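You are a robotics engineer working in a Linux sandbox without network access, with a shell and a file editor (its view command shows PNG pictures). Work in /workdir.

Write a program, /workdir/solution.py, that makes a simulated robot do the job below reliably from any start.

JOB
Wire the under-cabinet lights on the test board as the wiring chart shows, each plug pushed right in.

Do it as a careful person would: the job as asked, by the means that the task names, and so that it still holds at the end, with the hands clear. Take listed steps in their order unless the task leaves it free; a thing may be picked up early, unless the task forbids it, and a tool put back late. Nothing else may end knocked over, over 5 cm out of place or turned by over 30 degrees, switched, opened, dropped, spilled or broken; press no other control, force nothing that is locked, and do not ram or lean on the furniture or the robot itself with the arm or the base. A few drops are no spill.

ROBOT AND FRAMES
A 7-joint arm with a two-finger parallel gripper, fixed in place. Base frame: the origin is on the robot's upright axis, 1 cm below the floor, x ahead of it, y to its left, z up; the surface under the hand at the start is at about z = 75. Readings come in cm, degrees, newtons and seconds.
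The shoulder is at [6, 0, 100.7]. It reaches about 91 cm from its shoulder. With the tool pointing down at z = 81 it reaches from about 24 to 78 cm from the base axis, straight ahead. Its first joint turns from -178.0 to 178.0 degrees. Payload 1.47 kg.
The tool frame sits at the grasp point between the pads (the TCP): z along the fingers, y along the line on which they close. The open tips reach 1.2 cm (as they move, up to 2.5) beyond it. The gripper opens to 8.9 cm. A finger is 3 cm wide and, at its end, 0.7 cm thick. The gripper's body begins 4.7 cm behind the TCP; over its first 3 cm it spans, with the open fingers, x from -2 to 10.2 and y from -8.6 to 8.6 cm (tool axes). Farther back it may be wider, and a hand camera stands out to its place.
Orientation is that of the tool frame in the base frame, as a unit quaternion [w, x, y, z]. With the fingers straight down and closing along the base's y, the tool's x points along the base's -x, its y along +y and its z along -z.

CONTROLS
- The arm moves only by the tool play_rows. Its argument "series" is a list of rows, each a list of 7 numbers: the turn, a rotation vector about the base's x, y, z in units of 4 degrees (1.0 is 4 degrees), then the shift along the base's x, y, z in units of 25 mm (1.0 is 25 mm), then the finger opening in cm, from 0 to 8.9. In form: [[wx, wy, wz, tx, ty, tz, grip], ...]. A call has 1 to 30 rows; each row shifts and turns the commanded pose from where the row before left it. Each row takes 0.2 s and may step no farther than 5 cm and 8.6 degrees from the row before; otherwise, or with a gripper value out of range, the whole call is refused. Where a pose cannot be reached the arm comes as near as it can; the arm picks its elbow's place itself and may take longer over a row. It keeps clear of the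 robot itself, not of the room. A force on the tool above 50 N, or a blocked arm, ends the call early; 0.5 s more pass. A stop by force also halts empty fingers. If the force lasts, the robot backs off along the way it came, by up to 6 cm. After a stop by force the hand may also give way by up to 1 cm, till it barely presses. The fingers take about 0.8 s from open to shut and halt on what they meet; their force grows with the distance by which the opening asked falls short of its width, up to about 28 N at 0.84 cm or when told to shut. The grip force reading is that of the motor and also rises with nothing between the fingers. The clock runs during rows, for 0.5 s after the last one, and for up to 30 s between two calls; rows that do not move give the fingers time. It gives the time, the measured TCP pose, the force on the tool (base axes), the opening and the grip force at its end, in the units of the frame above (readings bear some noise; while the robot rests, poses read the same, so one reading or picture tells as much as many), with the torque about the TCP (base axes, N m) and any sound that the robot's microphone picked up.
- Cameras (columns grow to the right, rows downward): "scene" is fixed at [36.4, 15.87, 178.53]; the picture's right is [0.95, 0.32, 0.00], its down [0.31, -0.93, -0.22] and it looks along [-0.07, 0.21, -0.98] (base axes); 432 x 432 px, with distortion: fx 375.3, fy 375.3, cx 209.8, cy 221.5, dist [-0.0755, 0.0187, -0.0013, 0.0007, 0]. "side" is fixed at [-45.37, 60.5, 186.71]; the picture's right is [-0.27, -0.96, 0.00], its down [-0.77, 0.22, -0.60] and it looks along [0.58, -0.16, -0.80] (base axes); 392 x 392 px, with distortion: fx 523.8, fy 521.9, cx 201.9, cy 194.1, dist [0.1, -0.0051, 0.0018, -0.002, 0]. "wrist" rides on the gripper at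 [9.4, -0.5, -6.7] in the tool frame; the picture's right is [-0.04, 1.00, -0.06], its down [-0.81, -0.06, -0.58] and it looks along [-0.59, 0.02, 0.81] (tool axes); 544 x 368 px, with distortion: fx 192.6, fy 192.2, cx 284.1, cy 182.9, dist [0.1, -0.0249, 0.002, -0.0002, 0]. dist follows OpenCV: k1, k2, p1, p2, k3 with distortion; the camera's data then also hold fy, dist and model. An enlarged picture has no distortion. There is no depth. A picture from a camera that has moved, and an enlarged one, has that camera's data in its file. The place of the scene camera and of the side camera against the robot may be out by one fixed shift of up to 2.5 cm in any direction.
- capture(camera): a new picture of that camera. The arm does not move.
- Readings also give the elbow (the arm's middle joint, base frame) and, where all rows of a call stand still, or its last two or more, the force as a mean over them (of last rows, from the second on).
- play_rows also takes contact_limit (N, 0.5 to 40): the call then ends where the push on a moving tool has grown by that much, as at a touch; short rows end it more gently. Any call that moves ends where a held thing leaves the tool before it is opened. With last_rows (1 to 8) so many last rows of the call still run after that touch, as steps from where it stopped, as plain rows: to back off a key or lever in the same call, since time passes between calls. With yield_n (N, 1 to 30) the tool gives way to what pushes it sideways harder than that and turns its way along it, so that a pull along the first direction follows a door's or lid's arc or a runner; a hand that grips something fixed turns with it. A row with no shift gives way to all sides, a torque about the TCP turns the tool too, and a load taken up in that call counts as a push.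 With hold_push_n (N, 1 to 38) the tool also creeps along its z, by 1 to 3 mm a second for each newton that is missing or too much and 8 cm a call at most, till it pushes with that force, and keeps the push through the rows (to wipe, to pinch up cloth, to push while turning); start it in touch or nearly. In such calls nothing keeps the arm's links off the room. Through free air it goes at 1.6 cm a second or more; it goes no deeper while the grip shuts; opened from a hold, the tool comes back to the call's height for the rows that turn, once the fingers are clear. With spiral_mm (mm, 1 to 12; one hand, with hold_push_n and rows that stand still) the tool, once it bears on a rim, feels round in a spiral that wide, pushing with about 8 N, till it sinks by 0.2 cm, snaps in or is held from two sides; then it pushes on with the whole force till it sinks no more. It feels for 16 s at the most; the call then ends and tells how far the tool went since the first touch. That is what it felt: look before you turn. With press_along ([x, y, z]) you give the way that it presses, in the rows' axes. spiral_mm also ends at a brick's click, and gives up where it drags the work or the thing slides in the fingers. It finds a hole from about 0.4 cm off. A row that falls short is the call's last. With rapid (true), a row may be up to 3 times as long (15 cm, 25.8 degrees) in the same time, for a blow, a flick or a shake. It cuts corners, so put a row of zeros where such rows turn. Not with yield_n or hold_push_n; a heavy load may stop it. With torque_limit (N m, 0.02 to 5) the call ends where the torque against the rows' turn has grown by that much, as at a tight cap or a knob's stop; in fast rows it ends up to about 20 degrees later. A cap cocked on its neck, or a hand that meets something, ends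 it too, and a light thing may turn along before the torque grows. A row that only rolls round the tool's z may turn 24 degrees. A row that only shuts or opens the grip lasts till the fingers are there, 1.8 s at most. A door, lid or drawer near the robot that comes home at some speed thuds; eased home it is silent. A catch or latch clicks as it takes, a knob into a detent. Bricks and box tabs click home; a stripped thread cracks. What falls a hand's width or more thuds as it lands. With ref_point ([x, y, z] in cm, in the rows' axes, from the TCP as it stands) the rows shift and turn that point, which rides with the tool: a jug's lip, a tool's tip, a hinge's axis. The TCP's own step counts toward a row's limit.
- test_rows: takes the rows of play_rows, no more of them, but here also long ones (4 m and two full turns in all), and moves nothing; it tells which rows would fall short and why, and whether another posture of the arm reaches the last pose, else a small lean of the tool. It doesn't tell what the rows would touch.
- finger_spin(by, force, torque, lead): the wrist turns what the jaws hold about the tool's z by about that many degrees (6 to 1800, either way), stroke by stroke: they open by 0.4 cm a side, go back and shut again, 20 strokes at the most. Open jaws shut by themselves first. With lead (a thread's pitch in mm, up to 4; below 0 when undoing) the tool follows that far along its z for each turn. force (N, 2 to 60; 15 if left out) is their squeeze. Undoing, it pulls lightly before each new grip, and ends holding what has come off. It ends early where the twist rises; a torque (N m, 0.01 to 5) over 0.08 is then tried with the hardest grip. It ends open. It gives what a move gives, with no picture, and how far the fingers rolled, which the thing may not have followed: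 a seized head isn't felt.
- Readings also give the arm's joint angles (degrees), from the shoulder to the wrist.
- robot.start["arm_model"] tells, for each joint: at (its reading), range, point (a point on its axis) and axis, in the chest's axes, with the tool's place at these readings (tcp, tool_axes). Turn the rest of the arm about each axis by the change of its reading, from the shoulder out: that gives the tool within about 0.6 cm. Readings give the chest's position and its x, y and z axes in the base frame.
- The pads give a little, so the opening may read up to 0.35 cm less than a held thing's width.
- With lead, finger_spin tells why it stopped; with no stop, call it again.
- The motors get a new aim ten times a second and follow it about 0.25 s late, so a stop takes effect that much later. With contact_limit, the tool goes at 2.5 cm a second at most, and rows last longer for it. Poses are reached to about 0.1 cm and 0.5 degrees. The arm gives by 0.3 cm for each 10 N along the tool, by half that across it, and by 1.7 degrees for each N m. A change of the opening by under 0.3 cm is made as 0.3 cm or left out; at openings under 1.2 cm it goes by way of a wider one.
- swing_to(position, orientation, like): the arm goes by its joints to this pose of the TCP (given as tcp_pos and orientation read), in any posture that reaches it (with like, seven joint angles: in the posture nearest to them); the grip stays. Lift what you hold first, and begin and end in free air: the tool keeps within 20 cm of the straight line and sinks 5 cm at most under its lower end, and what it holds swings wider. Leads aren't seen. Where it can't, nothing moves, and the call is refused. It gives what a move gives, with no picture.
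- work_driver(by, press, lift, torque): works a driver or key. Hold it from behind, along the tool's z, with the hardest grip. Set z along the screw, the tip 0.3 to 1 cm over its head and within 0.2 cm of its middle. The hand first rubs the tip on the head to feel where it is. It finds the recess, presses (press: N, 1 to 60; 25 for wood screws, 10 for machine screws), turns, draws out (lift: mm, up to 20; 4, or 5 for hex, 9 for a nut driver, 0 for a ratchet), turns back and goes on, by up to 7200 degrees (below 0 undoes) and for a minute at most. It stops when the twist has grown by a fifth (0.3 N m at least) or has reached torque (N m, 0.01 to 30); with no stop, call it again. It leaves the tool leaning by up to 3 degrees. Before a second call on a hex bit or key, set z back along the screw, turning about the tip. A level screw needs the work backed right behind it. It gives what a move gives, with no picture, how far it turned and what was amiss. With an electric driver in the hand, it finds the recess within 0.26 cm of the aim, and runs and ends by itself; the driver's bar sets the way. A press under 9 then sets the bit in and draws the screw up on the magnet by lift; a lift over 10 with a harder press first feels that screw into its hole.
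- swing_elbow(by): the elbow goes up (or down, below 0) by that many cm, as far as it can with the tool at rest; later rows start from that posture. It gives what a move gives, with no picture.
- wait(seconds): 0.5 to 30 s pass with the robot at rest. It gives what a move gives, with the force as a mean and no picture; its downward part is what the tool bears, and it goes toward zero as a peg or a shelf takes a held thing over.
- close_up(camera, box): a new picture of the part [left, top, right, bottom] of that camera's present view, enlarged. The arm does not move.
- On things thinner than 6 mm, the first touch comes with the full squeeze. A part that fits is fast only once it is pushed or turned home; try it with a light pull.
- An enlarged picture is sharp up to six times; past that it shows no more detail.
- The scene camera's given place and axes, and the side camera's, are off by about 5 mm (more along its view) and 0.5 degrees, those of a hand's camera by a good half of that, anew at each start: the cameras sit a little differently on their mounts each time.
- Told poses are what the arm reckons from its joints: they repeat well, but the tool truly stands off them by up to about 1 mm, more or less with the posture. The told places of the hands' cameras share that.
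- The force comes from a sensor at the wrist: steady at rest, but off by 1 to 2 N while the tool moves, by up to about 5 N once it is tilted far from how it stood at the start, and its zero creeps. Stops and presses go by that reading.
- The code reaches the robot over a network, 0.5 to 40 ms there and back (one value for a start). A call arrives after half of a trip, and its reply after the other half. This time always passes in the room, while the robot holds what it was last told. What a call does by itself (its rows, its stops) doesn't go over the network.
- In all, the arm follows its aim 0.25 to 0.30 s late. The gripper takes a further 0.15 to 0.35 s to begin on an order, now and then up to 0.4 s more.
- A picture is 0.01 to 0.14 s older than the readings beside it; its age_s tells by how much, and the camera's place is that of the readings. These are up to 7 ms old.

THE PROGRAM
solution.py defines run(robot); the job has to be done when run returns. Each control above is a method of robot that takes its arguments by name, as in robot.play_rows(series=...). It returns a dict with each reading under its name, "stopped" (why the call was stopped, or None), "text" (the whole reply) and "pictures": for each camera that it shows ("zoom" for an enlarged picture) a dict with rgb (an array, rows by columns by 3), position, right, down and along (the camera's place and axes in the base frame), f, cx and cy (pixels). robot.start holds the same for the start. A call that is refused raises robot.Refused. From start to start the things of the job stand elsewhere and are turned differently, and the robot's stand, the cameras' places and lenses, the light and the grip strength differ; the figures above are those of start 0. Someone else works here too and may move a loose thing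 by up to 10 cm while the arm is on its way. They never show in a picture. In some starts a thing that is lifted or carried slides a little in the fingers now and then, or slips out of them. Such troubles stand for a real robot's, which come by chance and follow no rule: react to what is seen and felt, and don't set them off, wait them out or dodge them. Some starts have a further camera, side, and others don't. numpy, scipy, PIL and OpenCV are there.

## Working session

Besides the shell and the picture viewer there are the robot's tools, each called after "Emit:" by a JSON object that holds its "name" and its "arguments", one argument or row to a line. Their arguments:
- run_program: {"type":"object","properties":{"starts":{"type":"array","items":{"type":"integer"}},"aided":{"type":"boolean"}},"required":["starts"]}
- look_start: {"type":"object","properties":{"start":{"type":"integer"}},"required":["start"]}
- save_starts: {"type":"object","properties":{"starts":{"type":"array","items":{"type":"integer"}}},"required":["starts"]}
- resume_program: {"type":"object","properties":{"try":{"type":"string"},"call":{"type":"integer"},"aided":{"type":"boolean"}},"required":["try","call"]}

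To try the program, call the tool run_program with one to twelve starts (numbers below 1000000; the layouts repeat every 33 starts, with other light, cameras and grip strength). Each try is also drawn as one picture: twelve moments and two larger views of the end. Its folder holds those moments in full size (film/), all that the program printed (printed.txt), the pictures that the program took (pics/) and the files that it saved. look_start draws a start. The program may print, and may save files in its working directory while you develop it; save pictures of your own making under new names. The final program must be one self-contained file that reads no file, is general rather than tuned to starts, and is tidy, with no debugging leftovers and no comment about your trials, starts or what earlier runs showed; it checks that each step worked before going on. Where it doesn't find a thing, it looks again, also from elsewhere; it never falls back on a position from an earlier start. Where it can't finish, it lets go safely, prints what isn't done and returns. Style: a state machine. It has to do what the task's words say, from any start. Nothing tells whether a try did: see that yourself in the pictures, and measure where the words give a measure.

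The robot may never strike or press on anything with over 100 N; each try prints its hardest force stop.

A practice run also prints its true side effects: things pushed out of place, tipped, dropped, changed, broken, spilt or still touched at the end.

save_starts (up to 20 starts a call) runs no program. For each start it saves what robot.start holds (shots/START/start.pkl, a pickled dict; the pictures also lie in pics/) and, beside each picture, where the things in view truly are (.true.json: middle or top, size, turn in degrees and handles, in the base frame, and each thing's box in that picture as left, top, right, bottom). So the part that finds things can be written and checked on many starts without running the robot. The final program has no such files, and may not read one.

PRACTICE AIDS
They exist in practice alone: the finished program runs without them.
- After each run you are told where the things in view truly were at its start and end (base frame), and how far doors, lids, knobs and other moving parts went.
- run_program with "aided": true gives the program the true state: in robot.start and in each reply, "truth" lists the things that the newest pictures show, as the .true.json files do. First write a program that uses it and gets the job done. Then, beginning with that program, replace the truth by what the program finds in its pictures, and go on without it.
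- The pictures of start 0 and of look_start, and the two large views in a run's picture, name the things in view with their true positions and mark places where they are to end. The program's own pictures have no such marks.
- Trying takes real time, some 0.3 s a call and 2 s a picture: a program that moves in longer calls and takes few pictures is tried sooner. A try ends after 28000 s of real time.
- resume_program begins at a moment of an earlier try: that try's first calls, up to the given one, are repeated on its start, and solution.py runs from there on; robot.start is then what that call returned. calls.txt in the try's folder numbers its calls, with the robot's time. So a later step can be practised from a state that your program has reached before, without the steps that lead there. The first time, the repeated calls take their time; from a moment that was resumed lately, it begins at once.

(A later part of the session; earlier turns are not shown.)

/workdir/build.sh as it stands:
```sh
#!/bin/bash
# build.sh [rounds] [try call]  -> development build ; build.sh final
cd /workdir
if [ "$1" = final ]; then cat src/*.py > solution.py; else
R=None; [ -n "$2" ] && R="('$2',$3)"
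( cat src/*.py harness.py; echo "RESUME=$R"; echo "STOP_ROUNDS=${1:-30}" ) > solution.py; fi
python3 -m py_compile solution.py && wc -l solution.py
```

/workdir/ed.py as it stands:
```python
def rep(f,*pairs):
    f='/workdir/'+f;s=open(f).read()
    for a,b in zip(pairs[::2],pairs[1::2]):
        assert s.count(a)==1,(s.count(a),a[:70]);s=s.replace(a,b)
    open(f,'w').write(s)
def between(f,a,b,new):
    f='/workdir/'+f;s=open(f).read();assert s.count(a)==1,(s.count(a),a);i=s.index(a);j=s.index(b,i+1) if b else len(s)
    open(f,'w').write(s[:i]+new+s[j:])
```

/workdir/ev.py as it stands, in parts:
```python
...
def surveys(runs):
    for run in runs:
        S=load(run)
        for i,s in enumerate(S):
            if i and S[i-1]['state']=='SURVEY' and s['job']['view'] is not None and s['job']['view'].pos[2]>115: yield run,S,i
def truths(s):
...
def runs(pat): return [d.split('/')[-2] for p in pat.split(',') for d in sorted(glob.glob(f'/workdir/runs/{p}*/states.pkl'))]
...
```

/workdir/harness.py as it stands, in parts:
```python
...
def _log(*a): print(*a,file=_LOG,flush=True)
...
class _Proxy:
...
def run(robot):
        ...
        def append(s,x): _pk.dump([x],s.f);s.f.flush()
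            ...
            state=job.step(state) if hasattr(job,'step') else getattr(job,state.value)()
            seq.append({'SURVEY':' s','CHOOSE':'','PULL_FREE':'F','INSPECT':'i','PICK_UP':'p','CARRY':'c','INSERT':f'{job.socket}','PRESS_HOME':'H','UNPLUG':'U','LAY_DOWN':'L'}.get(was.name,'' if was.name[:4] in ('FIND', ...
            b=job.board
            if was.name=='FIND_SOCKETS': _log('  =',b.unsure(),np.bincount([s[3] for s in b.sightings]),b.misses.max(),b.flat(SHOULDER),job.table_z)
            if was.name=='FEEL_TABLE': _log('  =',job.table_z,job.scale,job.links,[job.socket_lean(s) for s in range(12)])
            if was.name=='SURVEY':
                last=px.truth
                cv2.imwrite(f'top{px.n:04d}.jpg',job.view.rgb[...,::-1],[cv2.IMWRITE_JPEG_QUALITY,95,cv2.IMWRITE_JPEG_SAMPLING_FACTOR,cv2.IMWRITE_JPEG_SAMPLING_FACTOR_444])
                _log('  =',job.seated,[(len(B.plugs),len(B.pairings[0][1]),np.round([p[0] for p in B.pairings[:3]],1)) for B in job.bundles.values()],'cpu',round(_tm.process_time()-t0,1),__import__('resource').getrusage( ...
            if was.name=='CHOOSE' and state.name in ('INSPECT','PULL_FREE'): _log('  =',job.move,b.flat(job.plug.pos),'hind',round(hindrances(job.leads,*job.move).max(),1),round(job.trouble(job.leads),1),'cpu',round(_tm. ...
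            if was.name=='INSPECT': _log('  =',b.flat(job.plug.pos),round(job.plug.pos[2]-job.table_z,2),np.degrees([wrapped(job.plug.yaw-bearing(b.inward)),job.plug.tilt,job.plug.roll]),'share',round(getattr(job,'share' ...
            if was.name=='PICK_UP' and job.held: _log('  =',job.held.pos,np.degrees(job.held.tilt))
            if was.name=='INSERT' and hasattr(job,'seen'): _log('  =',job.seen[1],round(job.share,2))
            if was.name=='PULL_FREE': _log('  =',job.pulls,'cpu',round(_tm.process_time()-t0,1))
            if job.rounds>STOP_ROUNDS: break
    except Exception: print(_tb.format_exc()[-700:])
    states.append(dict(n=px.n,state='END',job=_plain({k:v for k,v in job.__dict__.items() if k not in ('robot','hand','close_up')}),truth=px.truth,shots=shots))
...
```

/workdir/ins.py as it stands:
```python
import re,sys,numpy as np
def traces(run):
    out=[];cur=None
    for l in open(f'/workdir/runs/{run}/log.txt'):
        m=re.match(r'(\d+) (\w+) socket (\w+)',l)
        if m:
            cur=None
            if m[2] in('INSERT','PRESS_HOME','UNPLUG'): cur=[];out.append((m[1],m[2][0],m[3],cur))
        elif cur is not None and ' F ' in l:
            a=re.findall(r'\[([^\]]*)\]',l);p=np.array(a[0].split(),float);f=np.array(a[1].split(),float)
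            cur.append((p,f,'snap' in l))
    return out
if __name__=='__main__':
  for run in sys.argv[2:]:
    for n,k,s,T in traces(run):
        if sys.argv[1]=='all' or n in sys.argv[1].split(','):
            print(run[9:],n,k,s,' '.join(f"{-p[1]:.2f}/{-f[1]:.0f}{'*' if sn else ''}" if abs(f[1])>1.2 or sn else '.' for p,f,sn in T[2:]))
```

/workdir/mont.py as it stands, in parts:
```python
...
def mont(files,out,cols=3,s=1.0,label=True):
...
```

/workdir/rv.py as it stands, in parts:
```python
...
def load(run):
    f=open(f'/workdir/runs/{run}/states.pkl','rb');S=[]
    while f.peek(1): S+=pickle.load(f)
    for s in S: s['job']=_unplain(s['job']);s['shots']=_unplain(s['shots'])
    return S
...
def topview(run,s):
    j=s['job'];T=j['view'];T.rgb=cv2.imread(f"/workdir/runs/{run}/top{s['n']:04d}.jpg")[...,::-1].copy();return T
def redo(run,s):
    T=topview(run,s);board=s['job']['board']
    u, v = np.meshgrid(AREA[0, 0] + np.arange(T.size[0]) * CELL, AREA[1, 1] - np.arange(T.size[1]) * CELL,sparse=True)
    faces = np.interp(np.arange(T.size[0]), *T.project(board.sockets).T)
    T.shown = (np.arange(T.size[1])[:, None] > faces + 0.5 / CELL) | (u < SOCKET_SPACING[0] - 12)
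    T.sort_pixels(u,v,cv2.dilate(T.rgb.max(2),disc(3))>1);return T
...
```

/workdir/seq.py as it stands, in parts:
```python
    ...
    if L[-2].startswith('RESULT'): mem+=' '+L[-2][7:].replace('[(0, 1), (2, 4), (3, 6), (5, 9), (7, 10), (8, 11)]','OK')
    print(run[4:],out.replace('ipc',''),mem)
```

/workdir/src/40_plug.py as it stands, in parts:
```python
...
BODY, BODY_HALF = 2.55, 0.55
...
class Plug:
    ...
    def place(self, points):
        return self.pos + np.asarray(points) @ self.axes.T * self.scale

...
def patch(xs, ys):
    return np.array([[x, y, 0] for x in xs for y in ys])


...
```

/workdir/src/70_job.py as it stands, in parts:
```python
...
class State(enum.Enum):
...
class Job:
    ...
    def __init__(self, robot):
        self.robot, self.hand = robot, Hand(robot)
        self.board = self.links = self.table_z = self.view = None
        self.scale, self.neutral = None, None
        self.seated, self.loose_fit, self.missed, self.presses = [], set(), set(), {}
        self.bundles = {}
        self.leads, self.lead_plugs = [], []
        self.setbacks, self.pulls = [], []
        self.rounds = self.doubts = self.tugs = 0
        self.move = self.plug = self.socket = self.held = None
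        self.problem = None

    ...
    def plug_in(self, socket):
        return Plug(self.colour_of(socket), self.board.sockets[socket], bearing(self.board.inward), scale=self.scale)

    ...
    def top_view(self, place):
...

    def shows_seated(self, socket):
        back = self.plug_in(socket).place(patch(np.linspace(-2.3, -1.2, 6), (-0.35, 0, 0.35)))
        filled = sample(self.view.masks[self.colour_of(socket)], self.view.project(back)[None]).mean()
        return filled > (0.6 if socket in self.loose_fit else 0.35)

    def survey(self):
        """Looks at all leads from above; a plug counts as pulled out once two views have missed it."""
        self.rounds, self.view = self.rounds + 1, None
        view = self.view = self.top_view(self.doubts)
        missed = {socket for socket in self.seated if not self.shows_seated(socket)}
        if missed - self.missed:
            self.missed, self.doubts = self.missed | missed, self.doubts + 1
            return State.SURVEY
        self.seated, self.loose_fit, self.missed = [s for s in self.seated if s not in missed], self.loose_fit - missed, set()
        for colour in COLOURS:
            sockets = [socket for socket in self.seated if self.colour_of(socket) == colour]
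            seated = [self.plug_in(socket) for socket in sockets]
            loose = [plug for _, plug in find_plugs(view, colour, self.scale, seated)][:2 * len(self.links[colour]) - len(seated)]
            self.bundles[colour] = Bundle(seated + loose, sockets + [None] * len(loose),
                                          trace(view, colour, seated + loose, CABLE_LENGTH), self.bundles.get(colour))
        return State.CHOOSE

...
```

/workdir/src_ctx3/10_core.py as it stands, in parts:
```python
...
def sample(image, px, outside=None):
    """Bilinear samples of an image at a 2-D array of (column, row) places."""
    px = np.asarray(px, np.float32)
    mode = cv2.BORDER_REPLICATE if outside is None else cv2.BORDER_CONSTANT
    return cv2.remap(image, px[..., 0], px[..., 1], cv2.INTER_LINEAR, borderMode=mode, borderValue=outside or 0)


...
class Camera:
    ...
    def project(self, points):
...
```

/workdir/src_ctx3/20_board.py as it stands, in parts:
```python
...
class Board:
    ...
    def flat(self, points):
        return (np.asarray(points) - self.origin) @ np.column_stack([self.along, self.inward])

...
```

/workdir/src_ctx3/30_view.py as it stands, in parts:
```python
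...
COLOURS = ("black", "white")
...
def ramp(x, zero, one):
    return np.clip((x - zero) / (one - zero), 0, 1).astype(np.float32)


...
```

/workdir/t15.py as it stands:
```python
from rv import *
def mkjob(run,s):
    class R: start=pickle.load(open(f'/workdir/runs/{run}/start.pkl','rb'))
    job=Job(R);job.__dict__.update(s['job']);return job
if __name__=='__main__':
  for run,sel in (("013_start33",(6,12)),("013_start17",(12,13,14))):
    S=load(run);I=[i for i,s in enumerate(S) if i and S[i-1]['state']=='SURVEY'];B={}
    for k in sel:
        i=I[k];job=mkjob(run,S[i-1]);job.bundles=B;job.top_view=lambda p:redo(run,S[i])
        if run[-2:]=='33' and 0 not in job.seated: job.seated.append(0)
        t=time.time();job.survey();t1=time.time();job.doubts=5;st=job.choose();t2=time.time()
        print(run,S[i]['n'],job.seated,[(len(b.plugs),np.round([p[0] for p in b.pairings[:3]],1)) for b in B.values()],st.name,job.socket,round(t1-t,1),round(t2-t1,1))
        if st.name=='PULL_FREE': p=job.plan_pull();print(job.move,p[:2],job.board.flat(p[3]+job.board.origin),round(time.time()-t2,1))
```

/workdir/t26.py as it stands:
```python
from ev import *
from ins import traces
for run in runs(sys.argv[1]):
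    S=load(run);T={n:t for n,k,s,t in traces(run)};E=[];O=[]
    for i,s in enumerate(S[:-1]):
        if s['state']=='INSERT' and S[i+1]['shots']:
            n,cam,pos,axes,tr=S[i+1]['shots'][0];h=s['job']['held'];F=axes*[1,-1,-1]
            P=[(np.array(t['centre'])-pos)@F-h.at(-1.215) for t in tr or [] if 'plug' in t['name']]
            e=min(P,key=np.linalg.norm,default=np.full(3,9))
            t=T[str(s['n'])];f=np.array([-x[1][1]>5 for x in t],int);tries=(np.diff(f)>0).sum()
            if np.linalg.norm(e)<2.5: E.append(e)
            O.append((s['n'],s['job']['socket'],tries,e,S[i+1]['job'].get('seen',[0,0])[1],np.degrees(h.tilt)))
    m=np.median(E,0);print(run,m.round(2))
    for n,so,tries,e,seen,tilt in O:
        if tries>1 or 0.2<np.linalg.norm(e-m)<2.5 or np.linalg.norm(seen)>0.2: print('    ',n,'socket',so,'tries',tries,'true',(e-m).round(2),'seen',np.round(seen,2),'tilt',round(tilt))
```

```bash
cd /workdir && python3 - <<'EOF'
from ed import *
f='src/70_job.py'
between(f,"    def shows_seated(self, socket):","        for colour in COLOURS:\n            sockets = [socket for socket in self.seated",'''    def protrusion(self, socket):
        """How far the plug's body is seen to stand out of a socket, or None if no plug is seen there."""
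        plug, stations = self.plug_in(socket), np.arange(1.2, 4.6, 0.05)
        px = self.view.project(plug.place(patch(-stations, np.linspace(-0.8, 0.8, 33))))
        filled = sample(self.view.masks[plug.colour], px.reshape(-1, 33, 2))
        if filled[:22, 9:24].mean() < (0.6 if socket in self.loose_fit else 0.35):
            return None
        body, cable = filled[4:12].mean(), filled[-8:].mean()
        return max(stations[0] + 0.05 * ramp(filled.mean(1), cable, max(body, cable + 0.1)).sum(), BODY + 0.1)

    def survey(self):
        """Looks at all leads from above; a plug counts as loosened or pulled out once two views have shown it so."""
        self.rounds, self.view = self.rounds + 1, None
        view = self.view = self.top_view(self.doubts)
        seen = {socket: self.protrusion(socket) for socket in self.seated}
        amiss = {s for s, length in seen.items() if length is None or length > self.protrusions.setdefault(s, length) + 0.35}
        if amiss - self.amiss:
            self.amiss, self.doubts = self.amiss | amiss, self.doubts + 1
            return State.SURVEY
        self.seated = [socket for socket in self.seated if seen[socket] is not None]
        self.loose_fit, self.amiss = (self.loose_fit | amiss) & set(self.seated), set()
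        self.protrusions = {socket: self.protrusions[socket] for socket in set(self.seated) - self.loose_fit}
''')
rep(f,"""        self.seated, self.loose_fit, self.missed, self.presses = [], set(), set(), {}
""","""        self.seated, self.loose_fit, self.amiss = [], set(), set()
        self.protrusions, self.presses = {}, {}
""")
rep('harness.py',"_log('  =',job.seated,[","_log('  =',job.seated,np.array(list(job.protrusions.values())),[")
EOF
python3 - <<'EOF'
from ev import *
for run in runs('020'):
    _,S,i=list(surveys([run]))[-1];job=mkjob(run,S[i]);job.view=redo(run,S[i]);print(np.array([job.protrusion(s) for s in range(12)]).round(2))
    _,S,i=list(surveys([run]))[0];job=mkjob(run,S[i]);job.view=redo(run,S[i]);print([s for s in range(12) if job.protrusion(s)])
EOF
./build.sh 30
```

```text
[3.04 2.87 2.81 2.87 2.79 2.92 2.91 2.88 2.86 2.85 2.88 2.87]
[]
[2.75 2.78 2.78 2.77 2.75 2.8  2.94 2.8  2.75 2.74 2.72 2.72]
[]
[2.76 2.82 2.81 2.81 2.76 2.92 2.91 2.92 3.   2.83 2.87 2.86]
[]
[3.02 3.01 3.   2.99 2.98 2.98 3.11 2.98 2.93 2.95 2.99 3.02]
[]
[2.8  2.77 2.76 2.78 2.85 2.81 2.81 2.8  2.75 2.75 2.83 2.85]
[]
[2.96 2.98 2.94 3.   2.95 3.04 3.04 3.02 3.02 3.   3.04 3.03]
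[]
[2.83 2.8  2.79 2.83 3.01 2.94 2.94 2.92 2.86 2.86 2.98 2.96]
[]
1813 solution.py
```

Emit:
{"name": "run_program", "arguments": {
  "starts": [54,55,56,57,58,59,60],
  "aided": true
}}

```text
start 54: the program ran to its end; ended at 778 s after 755 calls; force stops 0; side effects: none; picture: runs/021_start54/film.png
truly, at the start (base frame, cm): black lead middle [32.7, 26.0, 73.5]; black lead plug middle [44.7, 25.4, 73.8], turned -111.0 degrees; black lead plug middle [40.1, 25.3, 73.8], turned -66.0 degrees; black lead middle [31.2, 15.1, 73.5]; black lead plug middle [42.4, 17.6, 73.8], turned -93.0 degrees; black lead plug middle [41.1, 11.3, 73.8], turned -96.0 degrees; white lead middle [45.1, -4.4, 73.5]; white lead plug middle [56.2, 0.5, 73.8], turned -77.0 degrees; white lead plug middle [53.8, -2.9, 73.8], turned -45.0 degrees; white lead middle [44.1, -22.0, 73.6]; white lead plug middle [52.1, -13.8, 73.8], turned -60.0 degrees; white lead plug middle [54.6, -20.8, 73.8], turned -56.0 degrees; white lead middle [40.6, -29.0, 73.6]; white lead plug middle [48.8, -21.5, 73.8], turned -59.0 degrees; white lead plug middle [52.5, -30.8, 73.8], turned -60.0 degrees; white lead middle [45.8, -32.0, 73.5]
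truly, at the end (base frame, cm): black lead middle [46.4, 19.0, 74.7]; black lead plug middle [56.5, 23.6, 76.2], turned -87.0 degrees; black lead plug middle [56.9, 17.0, 76.2], turned -86.0 degrees; black lead middle [47.4, 4.3, 74.7]; black lead plug middle [57.1, 12.8, 76.2], turned -87.0 degrees; black lead plug middle [58.0, -3.0, 76.2], turned -87.0 degrees; white lead middle [47.5, -2.6, 74.5]; white lead plug middle [57.6, 4.9, 76.2], turned -86.0 degrees; white lead plug middle [58.3, -9.1, 76.2], turned -87.0 degrees; white lead middle [51.1, -26.6, 75.0]; white lead plug middle [58.7, -15.1, 76.2], turned -87.0 degrees; white lead plug middle [60.6, -38.9, 76.2], turned -88.0 degrees; white lead middle [48.7, -14.1, 74.9]; white lead plug middle [58.1, -6.1, 76.2], turned -86.0 degrees; white lead plug middle [59.2, -23.0, 76.3], turned -86.0 degrees; white lead middle [49.8, -24.2, 74.6]
All six leads are plugged in as the chart shows.

start 55: the program ran to its end; ended at 747 s after 628 calls; force stops 0; side effects: none; picture: runs/021_start55/film.png
truly, at the start (base frame, cm): black lead middle [5.7, 40.5, 73.9]; black lead plug middle [13.1, 51.8, 74.3], turned -45.0 degrees; black lead plug middle [15.0, 40.8, 74.3], turned -38.0 degrees; black lead middle [24.3, 39.6, 74.1]; black lead plug middle [28.6, 50.1, 74.3], turned -42.0 degrees; black lead plug middle [33.9, 45.2, 74.3], turned -40.0 degrees; white lead middle [26.3, 23.9, 74.0]; white lead plug middle [34.0, 34.6, 74.3], turned -45.0 degrees; white lead plug middle [36.2, 25.7, 74.3], turned -55.0 degrees; white lead middle [31.1, 32.2, 74.1]; white lead plug middle [39.5, 38.9, 74.3], turned -71.0 degrees; white lead plug middle [42.4, 32.7, 74.3], turned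 -68.0 degrees; white lead middle [36.4, 14.6, 73.9]; white lead plug middle [44.1, 23.5, 74.3], turned -42.0 degrees; white lead plug middle [45.2, 18.7, 74.3], turned -47.0 degrees; white lead middle [55.7, 6.0, 73.9]
truly, at the end (base frame, cm): black lead middle [14.1, 53.0, 75.2]; black lead plug middle [18.6, 62.7, 76.8], turned -40.0 degrees; black lead plug middle [23.6, 58.5, 76.7], turned -40.0 degrees; black lead middle [26.2, 42.8, 75.2]; black lead plug middle [26.8, 55.8, 76.7], turned -40.0 degrees; black lead plug middle [38.8, 45.5, 76.7], turned -41.0 degrees; white lead middle [40.9, 30.2, 75.1]; white lead plug middle [41.1, 43.5, 76.7], turned -40.0 degrees; white lead plug middle [54.1, 32.5, 76.7], turned -41.0 degrees; white lead middle [31.5, 38.5, 75.1]; white lead plug middle [32.8, 50.7, 76.7], turned -40.0 degrees; white lead plug middle [43.4, 41.5, 76.7], turned -41.0 degrees; white lead middle [47.3, 25.6, 75.3]; white lead plug middle [45.8, 39.5, 76.7], turned -39.0 degrees; white lead plug middle [61.1, 26.8, 76.8], turned -41.0 degrees; white lead middle [51.3, 22.9, 75.4]
All six leads are plugged in as the chart shows.

start 56: the program ran to its end; ended at 763 s after 670 calls; force stops 0; side effects: none; picture: runs/021_start56/film.png
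truly, at the start (base frame, cm): black lead middle [3.3, 53.2, 75.0]; black lead plug middle [8.2, 63.8, 75.2], turned -45.0 degrees; black lead plug middle [16.2, 53.0, 75.2], turned -79.0 degrees; black lead middle [11.2, 51.9, 74.8]; black lead plug middle [22.4, 53.1, 75.2], turned -98.0 degrees; black lead plug middle [20.9, 50.3, 75.2], turned -75.0 degrees; white lead middle [29.8, 42.1, 74.8]; white lead plug middle [29.5, 55.9, 75.2], turned 4.0 degrees; white lead plug middle [32.6, 47.6, 75.2], turned 42.0 degrees; white lead middle [42.2, 29.0, 74.9]; white lead plug middle [41.4, 35.2, 75.2], turned -36.0 degrees; white lead plug middle [46.6, 42.2, 75.2], turned -13.0 degrees; white lead middle [31.5, 23.0, 74.7]; white lead plug middle [34.7, 34.5, 75.2], turned -39.0 degrees; white lead plug middle [42.5, 27.4, 75.2], turned -43.0 degrees; white lead middle [48.8, 22.2, 75.0]
truly, at the end (base frame, cm): black lead middle [17.3, 58.7, 76.2]; black lead plug middle [21.3, 68.8, 77.7], turned -39.0 degrees; black lead plug middle [26.3, 64.8, 77.7], turned -38.0 degrees; black lead middle [29.3, 49.3, 76.3]; black lead plug middle [29.7, 62.1, 77.7], turned -38.0 degrees; black lead plug middle [41.8, 52.5, 77.7], turned -39.0 degrees; white lead middle [33.9, 45.4, 76.1]; white lead plug middle [35.9, 57.3, 77.7], turned -38.0 degrees; white lead plug middle [46.8, 48.6, 77.7], turned -38.0 degrees; white lead middle [44.8, 37.6, 75.9]; white lead plug middle [44.3, 50.5, 77.7], turned -38.0 degrees; white lead plug middle [57.7, 39.9, 77.6], turned -39.0 degrees; white lead middle [50.9, 32.8, 76.1]; white lead plug middle [49.3, 46.6, 77.6], turned -38.0 degrees; white lead plug middle [64.8, 34.3, 77.7], turned -39.0 degrees; white lead middle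 [55.3, 29.8, 76.3]
All six leads are plugged in as the chart shows.

start 57: the program ran to its end; ended at 716 s after 680 calls; force stops 0; side effects: none; picture: runs/021_start57/film.png
truly, at the start (base frame, cm): black lead middle [14.2, 37.4, 74.8]; black lead plug middle [10.6, 45.3, 75.1], turned 0.0 degrees; black lead plug middle [15.6, 49.9, 75.1], turned -4.0 degrees; black lead middle [21.7, 29.6, 74.9]; black lead plug middle [26.7, 42.5, 75.1], turned -20.0 degrees; black lead plug middle [28.5, 32.7, 75.2], turned -5.0 degrees; white lead middle [26.5, 31.8, 74.8]; white lead plug middle [35.6, 38.7, 75.1], turned -98.0 degrees; white lead plug middle [35.8, 34.8, 75.1], turned -64.0 degrees; white lead middle [39.6, 19.9, 75.0]; white lead plug middle [43.7, 30.8, 75.1], turned -35.0 degrees; white lead plug middle [43.4, 26.9, 75.2], turned 14.0 degrees; white lead middle [44.2, 16.1, 74.8]; white lead plug middle [49.2, 26.1, 75.2], turned -22.0 degrees; white lead plug middle [55.4, 19.0, 75.1], turned -66.0 degrees; white lead middle [49.5, 3.0, 74.8]
truly, at the end (base frame, cm): black lead middle [18.8, 46.5, 76.1]; black lead plug middle [22.3, 56.8, 77.7], turned -39.0 degrees; black lead plug middle [27.4, 52.8, 77.6], turned -39.0 degrees; black lead middle [30.0, 37.6, 76.1]; black lead plug middle [30.7, 50.1, 77.6], turned -38.0 degrees; black lead plug middle [42.9, 40.2, 77.6], turned -39.0 degrees; white lead middle [37.7, 31.5, 76.1]; white lead plug middle [36.8, 45.2, 77.7], turned -39.0 degrees; white lead plug middle [47.7, 36.4, 77.6], turned -39.0 degrees; white lead middle [45.6, 25.4, 76.1]; white lead plug middle [45.4, 38.3, 77.6], turned -38.0 degrees; white lead plug middle [58.7, 27.6, 77.6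], turned -39.0 degrees; white lead middle [51.9, 20.7, 76.0]; white lead plug middle [50.1, 34.4, 77.6], turned -38.0 degrees; white lead plug middle [65.8, 22.1, 77.6], turned -39.0 degrees; white lead middle [56.1, 17.9, 76.3]
All six leads are plugged in as the chart shows.

start 58: the program ran to its end; ended at 727 s after 704 calls; force stops 0; side effects: none; picture: runs/021_start58/film.png
truly, at the start (base frame, cm): black lead middle [11.1, 33.9, 74.0]; black lead plug middle [12.6, 44.5, 75.3], turned -42.0 degrees; black lead plug middle [23.9, 37.8, 75.3], turned -56.0 degrees; black lead middle [20.2, 53.8, 75.0]; black lead plug middle [26.7, 62.6, 75.3], turned -86.0 degrees; black lead plug middle [32.4, 46.1, 75.3], turned -110.0 degrees; white lead middle [35.3, 34.3, 75.0]; white lead plug middle [36.0, 49.2, 75.3], turned -10.0 degrees; white lead plug middle [43.6, 37.9, 75.3], turned -2.0 degrees; white lead middle [40.2, 32.7, 74.9]; white lead plug middle [42.2, 43.6, 75.3], turned -29.0 degrees; white lead plug middle [48.5, 40.1, 75.3], turned -29.0 degrees; white lead middle [50.5, 22.0, 74.9]; white lead plug middle [55.5, 31.1, 75.3], turned -47.0 degrees; white lead plug middle [59.4, 29.0, 75.3], turned -42.0 degrees; white lead middle [62.0, 12.2, 74.9]
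truly, at the end (base frame, cm): black lead middle [34.4, 44.6, 76.3]; black lead plug middle [35.3, 57.1, 77.8], turned -41.0 degrees; black lead plug middle [47.1, 46.9, 77.8], turned -41.0 degrees; black lead middle [24.3, 54.5, 76.0]; black lead plug middle [27.3, 64.3, 77.8], turned -41.0 degrees; black lead plug middle [32.2, 60.0, 77.8], turned -41.0 degrees; white lead middle [48.5, 32.0, 76.3]; white lead plug middle [49.5, 44.8, 77.8], turned -41.0 degrees; white lead plug middle [62.3, 33.6, 77.7], turned -41.0 degrees; white lead middle [40.1, 39.7, 76.1]; white lead plug middle [41.3, 52.0, 77.8], turned -41.0 degrees; white lead plug middle [51.8, 42.8, 77.8], turned -41.0 degrees; white lead middle [55.3, 26.8, 76.1]; white lead plug middle [54.2, 40.7, 77.8], turned -41.0 degrees; white lead plug middle [69.2, 27.7, 77.8], turned -41.0 degrees; white lead middle [59.2, 23.9, 76.3]
All six leads are plugged in as the chart shows.

start 59: the program ran to its end; ended at 839 s after 650 calls; force stops 0; side effects: none; picture: runs/021_start59/film.png
truly, at the start (base frame, cm): black lead middle [22.7, 49.7, 73.8]; black lead plug middle [23.6, 61.0, 74.0], turned -26.0 degrees; black lead plug middle [32.5, 56.2, 74.0], turned -48.0 degrees; black lead middle [22.3, 38.8, 73.7]; black lead plug middle [28.6, 48.1, 74.0], turned -55.0 degrees; black lead plug middle [33.1, 42.4, 74.0], turned -53.0 degrees; white lead middle [30.4, 36.7, 74.1]; white lead plug middle [33.0, 46.8, 74.0], turned -42.0 degrees; white lead plug middle [41.1, 42.5, 74.0], turned -52.0 degrees; white lead middle [38.6, 31.3, 73.8]; white lead plug middle [47.0, 38.6, 74.0], turned -68.0 degrees; white lead plug middle [49.8, 31.9, 74.0], turned -68.0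 degrees; white lead middle [47.9, 28.2, 73.8]; white lead plug middle [56.2, 34.7, 74.0], turned -89.0 degrees; white lead plug middle [60.5, 24.4, 74.0], turned -97.0 degrees; white lead middle [59.2, 12.7, 73.7]
truly, at the end (base frame, cm): black lead middle [27.7, 54.0, 74.9]; black lead plug middle [32.9, 63.7, 76.5], turned -47.0 degrees; black lead plug middle [37.2, 59.0, 76.5], turned -47.0 degrees; black lead middle [37.9, 43.0, 74.9]; black lead plug middle [40.1, 55.8, 76.5], turned -47.0 degrees; black lead plug middle [50.6, 44.4, 76.5], turned -47.0 degrees; white lead middle [43.7, 37.0, 75.0]; white lead plug middle [45.4, 50.1, 76.5], turned -47.0 degrees; white lead plug middle [54.9, 39.8, 76.5], turned -47.0 degrees; white lead middle [51.6, 28.8, 75.0]; white lead plug middle [52.7, 42.1, 76.5], turned -47.0 degrees; white lead plug middle [64.3, 29.5, 76.5], turned -48.0 degrees; white lead middle [56.8, 23.3, 74.8]; white lead plug middle [57.0, 37.4, 76.5], turned -47.0 degrees; white lead plug middle [70.5, 22.9, 76.5], turned -48.0 degrees; white lead middle [60.1, 20.1, 75.2]
All six leads are plugged in as the chart shows.

start 60: the program ran to its end; ended at 699 s after 633 calls; force stops 0; side effects: none; picture: runs/021_start60/film.png
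truly, at the start (base frame, cm): black lead middle [17.6, 57.8, 74.6]; black lead plug middle [19.2, 70.0, 74.8], turned -19.0 degrees; black lead plug middle [22.9, 64.9, 74.8], turned -8.0 degrees; black lead middle [25.7, 51.5, 74.5]; black lead plug middle [31.0, 61.5, 74.8], turned -43.0 degrees; black lead plug middle [35.7, 56.2, 74.8], turned -50.0 degrees; white lead middle [27.8, 39.6, 74.5]; white lead plug middle [34.2, 48.4, 74.8], turned -61.0 degrees; white lead plug middle [40.2, 41.2, 74.8], turned -69.0 degrees; white lead middle [45.6, 24.8, 74.7]; white lead plug middle [43.9, 36.0, 74.8], turned -21.0 degrees; white lead plug middle [56.0, 31.4, 74.8], turned -56.0 degrees; white lead middle [46.6, 17.8, 74.6]; white lead plug middle [47.6, 28.4, 74.8], turned -29.0 degrees; white lead plug middle [54.9, 26.2, 74.8], turned -31.0 degrees; white lead middle [57.6, 7.6, 74.5]
truly, at the end (base frame, cm): black lead middle [23.6, 58.4, 75.8]; black lead plug middle [28.1, 68.3, 77.2], turned -43.0 degrees; black lead plug middle [33.0, 63.7, 77.2], turned -44.0 degrees; black lead middle [34.7, 47.9, 75.8]; black lead plug middle [35.9, 60.8, 77.2], turned -44.0 degrees; black lead plug middle [47.4, 49.6, 77.2], turned -44.0 degrees; white lead middle [39.5, 42.7, 75.8]; white lead plug middle [41.6, 55.3, 77.2], turned -44.0 degrees; white lead plug middle [51.6, 45.5, 77.2], turned -44.0 degrees; white lead middle [49.1, 34.6, 75.8]; white lead plug middle [49.5, 47.6, 77.2], turned -44.0 degrees; white lead plug middle [61.8, 35.9, 77.2], turned -44.0 degrees; white lead middle [54.6, 29.5, 75.7]; white lead plug middle [53.8, 43.5, 77.2], turned -43.0 degrees; white lead plug middle [68.4, 29.9, 77.2], turned -44.0 degrees; white lead middle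 [58.5, 26.7, 76.0]
All six leads are plugged in as the chart shows.
```

```bash
cd /workdir && cat > fin.py <<'EOF'
from ev import *
ims=[]
for run in runs(sys.argv[1]):
    L=list(surveys([run]));_,S,i=L[-1];im=bgr(topview(run,S[i]))[:480,300:1800].copy();cv2.putText(im,run,(10,460),0,1.3,(0,0,255),3);ims.append(im)
mont(ims,'v/a.png',4,0.3)
EOF
sed -i "s/    print(run\[4:\],out.replace('ipc',''),mem)/    mem=re.sub(r'\\\\((0, 1|2, 4|3, 6|5, 9|7, 10|8, 11)\\\\),? ?','+',mem)\n    print(run[4:],out.replace('ipc',''),mem)/" seq.py; python3 seq.py 021; python3 t26.py 021; python3 fin.py 021
```

```text
start54  [0]6 [1]3 [2]5 [3]8 [4]11 [5]10 [6]7 [7]9 [8]2 [9]F [10]F [11]4 [12]1 [13]0 [14]  5.6 291 MB [+++++] depth -0.1 0.0
start55  [0]2 [1]4 [2]3 [3]5 [4]6 [5]7' [6]9 [7]10' [8]1 [9]0 [10]8' [11]11 [12]  4.2 279 MB [+++++] depth -0.0 -0.0
start56  [0]5 [1]9 [2]6 [3]3 [4]4 [5]0 [6]F [7]2 [8]1 [9]7 [10]8 [11]10 [12]11 [13]  4.6 286 MB [+++++] depth -0.1 0.1
start57  [0]<w0,5>9 [1]5 [2]7 [3]8 [4]10 [5]11 [6]6 [7]2 [8]4 [9]3 [10]1 [11]0 [12]  4.6 281 MB [+++++] depth 0.0 0.2
start58  [0]<b0,4>11 [1]<b0,4>7 [2]<b0,4>8 [3]<b0,4>10 [4]<b0,4>1 [5]<b0,4>0 [6]<b0,4>9 [7]<b0,4>6 [8]<b0,4>5 [9]<b0,4>3 [10]<b0,4> [11]<b0,4>2 [12]4 [13]  4.3 283 MB [+++++] depth -0.1 0.1
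start59  [0]10 [1]5' [2]F [3]7 [4]9' [5]8 [6]11' [7]6 [8]3 [9]0 [10]F [11]1 [12]4 [13]F [14]2 [15]  4.0 282 MB [+++++] depth -0.3 -0.2
start60  [0]<b0,2>7 [1]<b0,2>10 [2]<b0,2>8 [3]<b0,2>11 [4]<b0,2>5 [5]<b0,3>9 [6]<b0,3>6 [7]<b0,3>3 [8]<b0,3>4 [9]2 [10]1 [11]0 [12]  4.3 284 MB [+++++] depth -0.1 0.1
021_start54 [-0.01  0.01 -0.01]
021_start55 [ 0.03 -0.    0.05]
     317 socket 7 tries 2 true [ 0.06  0.01 -0.19] seen [ 0.1  -0.   -0.08] tilt 0
     410 socket 10 tries 2 true [-0.    0.02 -0.23] seen [-0.06 -0.    0.05] tilt 0
     548 socket 8 tries 2 true [ 1.98  2.99 -1.83] seen [ 0.08 -0.   -0.06] tilt 0
021_start56 [ 0.01  0.01 -0.04]
     326 socket 0 tries 1 true [ 0.06 -0.02  0.2 ] seen [-0.09  0.    0.06] tilt 0
021_start57 [0.16 0.08 0.07]
021_start58 [ 0.05 -0.05 -0.02]
021_start59 [-0.15  0.06  0.03]
     135 socket 5 tries 2 true [-0.03 -0.   -0.15] seen [ 0.08  0.   -0.06] tilt 0
     248 socket 9 tries 2 true [ 0.13 -0.01 -0.09] seen [ 0.04  0.   -0.03] tilt 0
     333 socket 11 tries 2 true [ 2.02  7.3  -0.55] seen [ 0.03  0.   -0.02] tilt 0
021_start60 [-0.02  0.12 -0.13]
```

View /workdir/v/a.png

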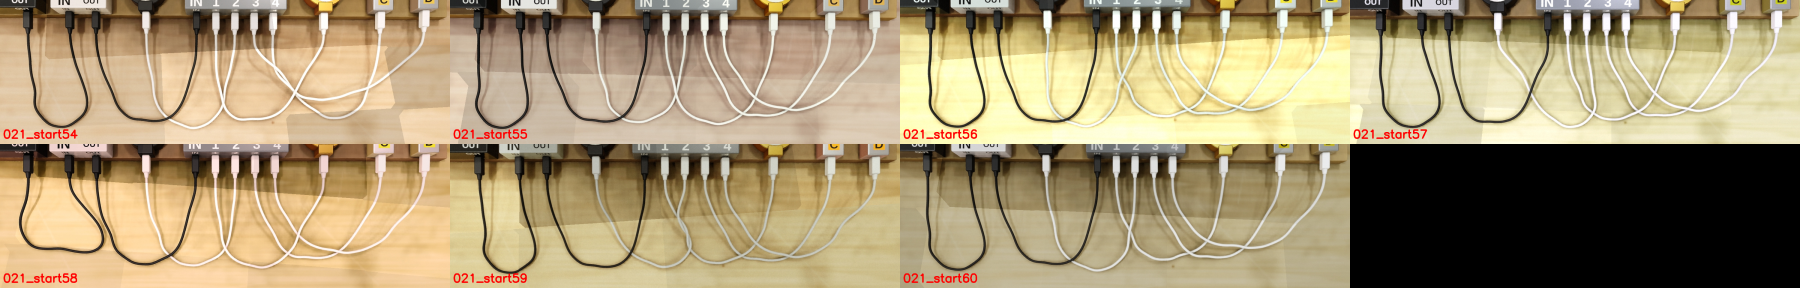

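```bash
cd /workdir && cat > t27.py <<'EOF'
from ev import *
for run in runs(sys.argv[1]):
    S=load(run);b=S[-1]['job']['board'];names={}
    for s in S:
        for T in s['truth']:
            for t in T:
                if 'lead' not in t['name']: names[t['name']]=t
    _,_,i=list(surveys([run]))[-1];P=np.array([t['centre'] for t in truths(S[i])])
    if run.endswith('59'): print(list(names))
    for n,t in names.items():
        if 'splitter' in n.lower() and 'centre' in t:
            q=P[abs(b.flat(P)[:,0]-14)<7];print(run,n,t['size'],((t['centre']-q)@b.inward).round(2),round(S[-1]['job']['scale'],3))
EOF
python3 t27.py 021 | cut -c1-400 | head -20
```

```text
[]
```

Emit:
{"name": "run_program", "arguments": {
  "starts": [61,62,63,64,65,165,67],
  "aided": true
}}

```text
start 61: the program ran to its end; ended at 741 s after 636 calls; force stops 0; side effects: none; picture: runs/022_start61/film.png
truly, at the start (base frame, cm): black lead middle [8.7, 62.4, 75.3]; black lead plug middle [8.8, 73.3, 75.6], turned 3.0 degrees; black lead plug middle [18.9, 68.9, 75.6], turned -45.0 degrees; black lead middle [12.3, 59.8, 75.4]; black lead plug middle [20.2, 65.2, 75.6], turned -76.0 degrees; black lead plug middle [24.8, 60.1, 75.6], turned -68.0 degrees; white lead middle [25.3, 45.3, 75.2]; white lead plug middle [30.5, 55.3, 75.6], turned -49.0 degrees; white lead plug middle [31.7, 53.2, 75.6], turned -18.0 degrees; white lead middle [34.6, 35.1, 75.2]; white lead plug middle [34.9, 46.7, 75.6], turned -20.0 degrees; white lead plug middle [45.7, 41.0, 75.6], turned -49.0 degrees; white lead middle [36.5, 25.4, 75.4]; white lead plug middle [37.4, 37.6, 75.6], turned -30.0 degrees; white lead plug middle [47.8, 30.5, 75.6], turned -33.0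 degrees; white lead middle [63.0, 13.5, 74.3]
truly, at the end (base frame, cm): black lead middle [17.0, 63.8, 77.2]; black lead plug middle [20.3, 74.5, 78.1], turned -43.0 degrees; black lead plug middle [25.1, 70.1, 78.0], turned -42.0 degrees; black lead middle [25.8, 55.8, 76.8]; black lead plug middle [28.2, 67.2, 78.0], turned -43.0 degrees; black lead plug middle [39.6, 56.6, 78.0], turned -44.0 degrees; white lead middle [32.0, 49.2, 76.5]; white lead plug middle [33.9, 61.9, 78.0], turned -43.0 degrees; white lead plug middle [44.1, 52.3, 78.0], turned -43.0 degrees; white lead middle [41.4, 41.4, 76.4]; white lead plug middle [41.9, 54.4, 78.0], turned -43.0 degrees; white lead plug middle [54.4, 42.8, 78.0], turned -43.0 degrees; white lead middle [47.0, 36.4, 76.5]; white lead plug middle [46.4, 50.2, 78.0], turned -42.0 degrees; white lead plug middle [61.0, 36.7, 78.1], turned -44.0 degrees; white lead middle [50.7, 33.6, 76.6]
All six leads are plugged in as the chart shows.

start 62: the program ran to its end; ended at 1253 s after 1237 calls; force stops 0; side effects: none; picture: runs/022_start62/film.png
truly, at the start (base frame, cm): black lead middle [3.8, 52.8, 74.2]; black lead plug middle [1.3, 64.9, 74.5], turned -20.0 degrees; black lead plug middle [16.0, 58.6, 74.5], turned -40.0 degrees; black lead middle [13.3, 53.1, 74.4]; black lead plug middle [20.9, 62.1, 74.5], turned -74.0 degrees; black lead plug middle [25.9, 50.6, 74.5], turned -81.0 degrees; white lead middle [21.1, 48.2, 74.2]; white lead plug middle [28.1, 53.9, 74.5], turned -99.0 degrees; white lead plug middle [33.4, 50.4, 74.5], turned -60.0 degrees; white lead middle [36.1, 40.1, 74.2]; white lead plug middle [34.9, 49.2, 74.5], turned -51.0 degrees; white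 lead plug middle [50.0, 45.4, 74.5], turned -72.0 degrees; white lead middle [48.8, 33.0, 74.3]; white lead plug middle [42.8, 45.9, 74.6], turned 5.0 degrees; white lead plug middle [58.5, 39.9, 74.5], turned 5.0 degrees; white lead middle [50.6, 23.9, 74.2]
truly, at the end (base frame, cm): black lead middle [15.8, 64.1, 75.6]; black lead plug middle [20.6, 73.7, 77.0], turned -42.0 degrees; black lead plug middle [25.5, 69.4, 77.0], turned -41.0 degrees; black lead middle [28.3, 53.4, 75.6]; black lead plug middle [28.7, 66.6, 77.0], turned -42.0 degrees; black lead plug middle [40.5, 56.2, 77.0], turned -41.0 degrees; white lead middle [32.8, 48.9, 75.3]; white lead plug middle [34.6, 61.4, 77.0], turned -41.0 degrees; white lead plug middle [45.1, 52.1, 77.0], turned -42.0 degrees; white lead middle [51.3, 29.1, 75.1]; white lead plug middle [39.7, 39.8, 74.6], turned -13.0 degrees; white lead plug middle [67.8, 32.6, 77.0], turned -43.0 degrees; white lead middle [48.4, 36.5, 75.4]; white lead plug middle [47.4, 50.1, 77.0], turned -41.0 degrees; white lead plug middle [62.5, 37.0, 77.0], turned -41.0 degrees; white lead middle [45.4, 42.7, 75.4]

start 63: the program ran to its end; ended at 720 s after 676 calls; force stops 0; side effects: none; picture: runs/022_start63/film.png
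truly, at the start (base frame, cm): black lead middle [15.5, 62.1, 74.0]; black lead plug middle [18.9, 75.0, 74.2], turned -39.0 degrees; black lead plug middle [27.8, 61.8, 74.2], turned -64.0 degrees; black lead middle [18.7, 52.8, 73.9]; black lead plug middle [25.6, 62.8, 74.2], turned -44.0 degrees; black lead plug middle [27.5, 56.9, 74.2], turned -47.0 degrees; white lead middle [27.3, 41.1, 73.9]; white lead plug middle [35.5, 50.8, 74.2], turned -52.0 degrees; white lead plug middle [34.7, 45.6, 74.2], turned -41.0 degrees; white lead middle [36.8, 39.1, 73.9]; white lead plug middle [40.5, 49.5, 74.2], turned -38.0 degrees; white lead plug middle [46.1, 45.0, 74.2], turned -38.0 degrees; white lead middle [49.0, 24.4, 73.9]; white lead plug middle [58.6, 31.4, 74.2], turned -71.0 degrees; white lead plug middle [56.5, 28.4, 74.2], turned -33.0 degrees; white lead middle [58.6, 20.6, 73.9]
truly, at the end (base frame, cm): black lead middle [38.6, 49.1, 75.7]; black lead plug middle [36.9, 61.2, 76.6], turned -44.0 degrees; black lead plug middle [48.0, 49.7, 76.6], turned -46.0 degrees; black lead middle [24.5, 58.8, 75.1]; black lead plug middle [29.3, 68.9, 76.6], turned -46.0 degrees; black lead plug middle [34.0, 64.1, 76.6], turned -45.0 degrees; white lead middle [40.4, 42.6, 74.9]; white lead plug middle [42.4, 55.5, 76.6], turned -46.0 degrees; white lead plug middle [52.1, 45.4, 76.6], turned -46.0 degrees; white lead middle [49.0, 34.6, 75.0]; white lead plug middle [50.0, 47.5, 76.6], turned -45.0 degrees; white lead plug middle [61.9, 35.4, 76.6], turned -46.0 degrees; white lead middle [54.5, 29.4, 75.0]; white lead plug middle [54.2, 43.3, 76.6], turned -45.0 degrees; white lead plug middle [68.4, 29.2, 76.6], turned -46.0 degrees; white lead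 middle [58.5, 26.2, 75.0]
All six leads are plugged in as the chart shows.

start 64: the program ran to its end; ended at 790 s after 670 calls; force stops 0; side effects: none; picture: runs/022_start64/film.png
truly, at the start (base frame, cm): black lead middle [1.0, 53.1, 74.4]; black lead plug middle [13.3, 56.8, 74.7], turned -80.0 degrees; black lead plug middle [8.8, 51.5, 74.7], turned -70.0 degrees; black lead middle [16.6, 49.8, 74.4]; black lead plug middle [28.5, 52.2, 74.7], turned -99.0 degrees; black lead plug middle [25.6, 47.9, 74.7], turned -77.0 degrees; white lead middle [23.2, 29.9, 74.5]; white lead plug middle [31.9, 40.0, 74.7], turned -40.0 degrees; white lead plug middle [33.9, 27.7, 74.8], turned -64.0 degrees; white lead middle [32.6, 29.1, 74.4]; white lead plug middle [40.5, 36.8, 74.7], turned -65.0 degrees; white lead plug middle [43.6, 30.3, 74.7], turned -65.0 degrees; white lead middle [48.4, 17.7, 74.4]; white lead plug middle [56.3, 24.0, 74.7], turned -37.0 degrees; white lead plug middle [59.4, 19.7, 74.7], turned -67.0 degrees; white lead middle [42.2, 8.7, 74.4]
truly, at the end (base frame, cm): black lead middle [19.3, 52.8, 75.7]; black lead plug middle [23.7, 62.7, 77.2], turned -43.0 degrees; black lead plug middle [28.6, 58.3, 77.2], turned -42.0 degrees; black lead middle [31.0, 42.2, 75.8]; black lead plug middle [31.6, 55.5, 77.2], turned -43.0 degrees; black lead plug middle [43.2, 44.7, 77.2], turned -43.0 degrees; white lead middle [35.1, 37.9, 75.6]; white lead plug middle [37.4, 50.1, 77.2], turned -42.0 degrees; white lead plug middle [47.7, 40.5, 77.1], turned -43.0 degrees; white lead middle [44.8, 29.9, 75.5]; white lead plug middle [45.5, 42.6, 77.1], turned -42.0 degrees; white lead plug middle [58.0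, 31.1, 77.2], turned -44.0 degrees; white lead middle [50.7, 24.9, 75.5]; white lead plug middle [49.9, 38.5, 77.2], turned -43.0 degrees; white lead plug middle [64.7, 25.2, 77.1], turned -43.0 degrees; white lead middle [55.2, 21.4, 75.8]
All six leads are plugged in as the chart shows.

start 65: the program ran to its end; ended at 914 s after 768 calls; force stops 0; side effects: none; picture: runs/022_start65/film.png
truly, at the start (base frame, cm): black lead middle [8.1, 50.0, 73.4]; black lead plug middle [9.4, 59.9, 73.7], turned -11.0 degrees; black lead plug middle [16.1, 58.6, 73.7], turned -31.0 degrees; black lead middle [16.4, 30.9, 73.4]; black lead plug middle [21.1, 37.2, 73.7], turned -96.0 degrees; black lead plug middle [28.8, 34.8, 73.7], turned -66.0 degrees; white lead middle [32.1, 17.6, 73.4]; white lead plug middle [31.9, 25.4, 73.7], turned -54.0 degrees; white lead plug middle [41.1, 28.3, 73.7], turned -23.0 degrees; white lead middle [42.4, 16.8, 73.6]; white lead plug middle [47.2, 25.6, 73.7], turned -59.0 degrees; white lead plug middle [55.2, 19.2, 73.7], turned -69.0 degrees; white lead middle [40.2, 8.9, 73.4]; white lead plug middle [45.6, 20.1, 73.7], turned -42.0 degrees; white lead plug middle [50.9, 11.4, 73.7], turned -44.0 degrees; white lead middle [52.7, 0.2, 73.4]
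truly, at the end (base frame, cm): black lead middle [17.5, 48.8, 74.7]; black lead plug middle [22.8, 57.8, 76.3], turned -43.0 degrees; black lead plug middle [27.5, 53.4, 76.2], turned -44.0 degrees; black lead middle [29.9, 37.2, 74.6]; black lead plug middle [30.6, 50.5, 76.2], turned -43.0 degrees; black lead plug middle [41.9, 39.7, 76.2], turned -45.0 degrees; white lead middle [34.3, 32.5, 74.7]; white lead plug middle [36.3, 45.1, 76.2], turned -43.0 degrees; white lead plug middle [46.5, 35.4, 76.2], turned -43.0 degrees; white lead middle [43.5, 24.7, 74.8]; white lead plug middle [44.2, 37.6, 76.2], turned -43.0 degrees; white lead plug middle [56.7, 25.8, 76.2], turned -42.0 degrees; white lead middle [49.4, 19.5, 74.5]; white lead plug middle [48.7, 33.3, 76.2], turned -43.0 degrees; white lead plug middle [63.3, 19.8, 76.2], turned -44.0 degrees; white lead middle [53.3, 16.3, 74.9]
All six leads are plugged in as the chart shows.

start 165: the program ran to its end; ended at 836 s after 690 calls; force stops 0; side effects: none; picture: runs/022_start165/film.png
truly, at the start (base frame, cm): black lead middle [0.3, 55.9, 75.2]; black lead plug middle [7.2, 66.1, 75.5], turned -57.0 degrees; black lead plug middle [10.6, 57.4, 75.5], turned -59.0 degrees; black lead middle [19.5, 37.6, 75.2]; black lead plug middle [20.2, 47.6, 75.5], turned -56.0 degrees; black lead plug middle [27.6, 46.0, 75.5], turned -6.0 degrees; white lead middle [34.4, 38.0, 75.3]; white lead plug middle [35.3, 49.5, 75.5], turned -23.0 degrees; white lead plug middle [41.9, 46.6, 75.6], turned -22.0 degrees; white lead middle [37.6, 37.7, 75.4]; white lead plug middle [45.2, 40.9, 75.7], turned -117.0 degrees; white lead plug middle [48.5, 39.3, 75.5], turned -65.0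 degrees; white lead middle [36.5, 29.2, 75.5]; white lead plug middle [46.1, 32.7, 75.6], turned -100.0 degrees; white lead plug middle [47.5, 28.6, 75.5], turned -70.0 degrees; white lead middle [50.0, 20.2, 75.2]
truly, at the end (base frame, cm): black lead middle [19.5, 58.2, 76.6]; black lead plug middle [22.9, 68.6, 78.0], turned -39.0 degrees; black lead plug middle [28.1, 64.5, 78.0], turned -39.0 degrees; black lead middle [31.2, 48.9, 76.5]; black lead plug middle [31.3, 61.9, 78.0], turned -39.0 degrees; black lead plug middle [43.7, 51.8, 78.0], turned -39.0 degrees; white lead middle [36.1, 44.4, 76.5]; white lead plug middle [37.5, 56.9, 78.0], turned -39.0 degrees; white lead plug middle [48.3, 48.0, 78.0], turned -39.0 degrees; white lead middle [46.3, 41.4, 76.9]; white lead plug middle [59.2, 39.3, 78.0], turned -40.0 degrees; white lead plug middle [46.0, 49.9, 78.0], turned -39.0 degrees; white lead middle [52.6, 32.4, 76.5]; white lead plug middle [50.7, 46.2, 78.0], turned -39.0 degrees; white lead plug middle [66.4, 33.8, 78.0], turned -39.0 degrees; white lead middle [56.7, 29.9, 76.4]
All six leads are plugged in as the chart shows.

start 67: the program ran to its end; ended at 782 s after 657 calls; force stops 0; side effects: none; picture: runs/022_start67/film.png
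truly, at the start (base frame, cm): black lead middle [6.6, 54.4, 74.8]; black lead plug middle [3.0, 66.2, 74.9], turned 6.0 degrees; black lead plug middle [12.0, 63.4, 74.9], turned 1.0 degrees; black lead middle [13.1, 52.8, 74.6]; black lead plug middle [20.9, 61.8, 74.9], turned -76.0 degrees; black lead plug middle [22.7, 54.8, 74.9], turned -76.0 degrees; white lead middle [19.6, 49.6, 74.8]; white lead plug middle [27.8, 57.8, 74.9], turned -98.0 degrees; white lead plug middle [31.7, 47.0, 74.9], turned -83.0 degrees; white lead middle [30.0, 45.5, 74.6]; white lead plug middle [38.0, 53.0, 74.9], turned -66.0 degrees; white lead plug middle [40.9, 46.5, 74.9], turned -66.0 degrees; white lead middle [32.4, 32.9, 74.6]; white lead plug middle [43.4, 37.1, 74.9], turned -89.0 degrees; white lead plug middle [40.3, 34.8, 74.9], turned -47.0 degrees; white lead middle [43.1, 23.0, 74.6]
truly, at the end (base frame, cm): black lead middle [20.2, 64.8, 75.9]; black lead plug middle [25.5, 74.3, 77.3], turned -47.0 degrees; black lead plug middle [30.1, 69.4, 77.3], turned -46.0 degrees; black lead middle [32.2, 52.6, 75.9]; black lead plug middle [32.9, 66.4, 77.3], turned -47.0 degrees; black lead plug middle [43.7, 54.7, 77.3], turned -47.0 degrees; white lead middle [36.5, 47.3, 75.8]; white lead plug middle [38.3, 60.6, 77.4], turned -47.0 degrees; white lead plug middle [47.8, 50.3, 77.3], turned -47.0 degrees; white lead middle [43.7, 40.4, 75.8]; white lead plug middle [45.7, 52.5, 77.3], turned -48.0 degrees; white lead plug middle [57.3, 40.2, 77.3], turned -50.0 degrees; white lead middle [50.0, 34.1, 75.7]; white lead plug middle [49.8, 48.1, 77.3], turned -47.0 degrees; white lead plug middle [63.7, 33.7, 77.3], turned -47.0 degrees; white lead middle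 [53.7, 30.9, 75.7]
All six leads are plugged in as the chart shows.
```

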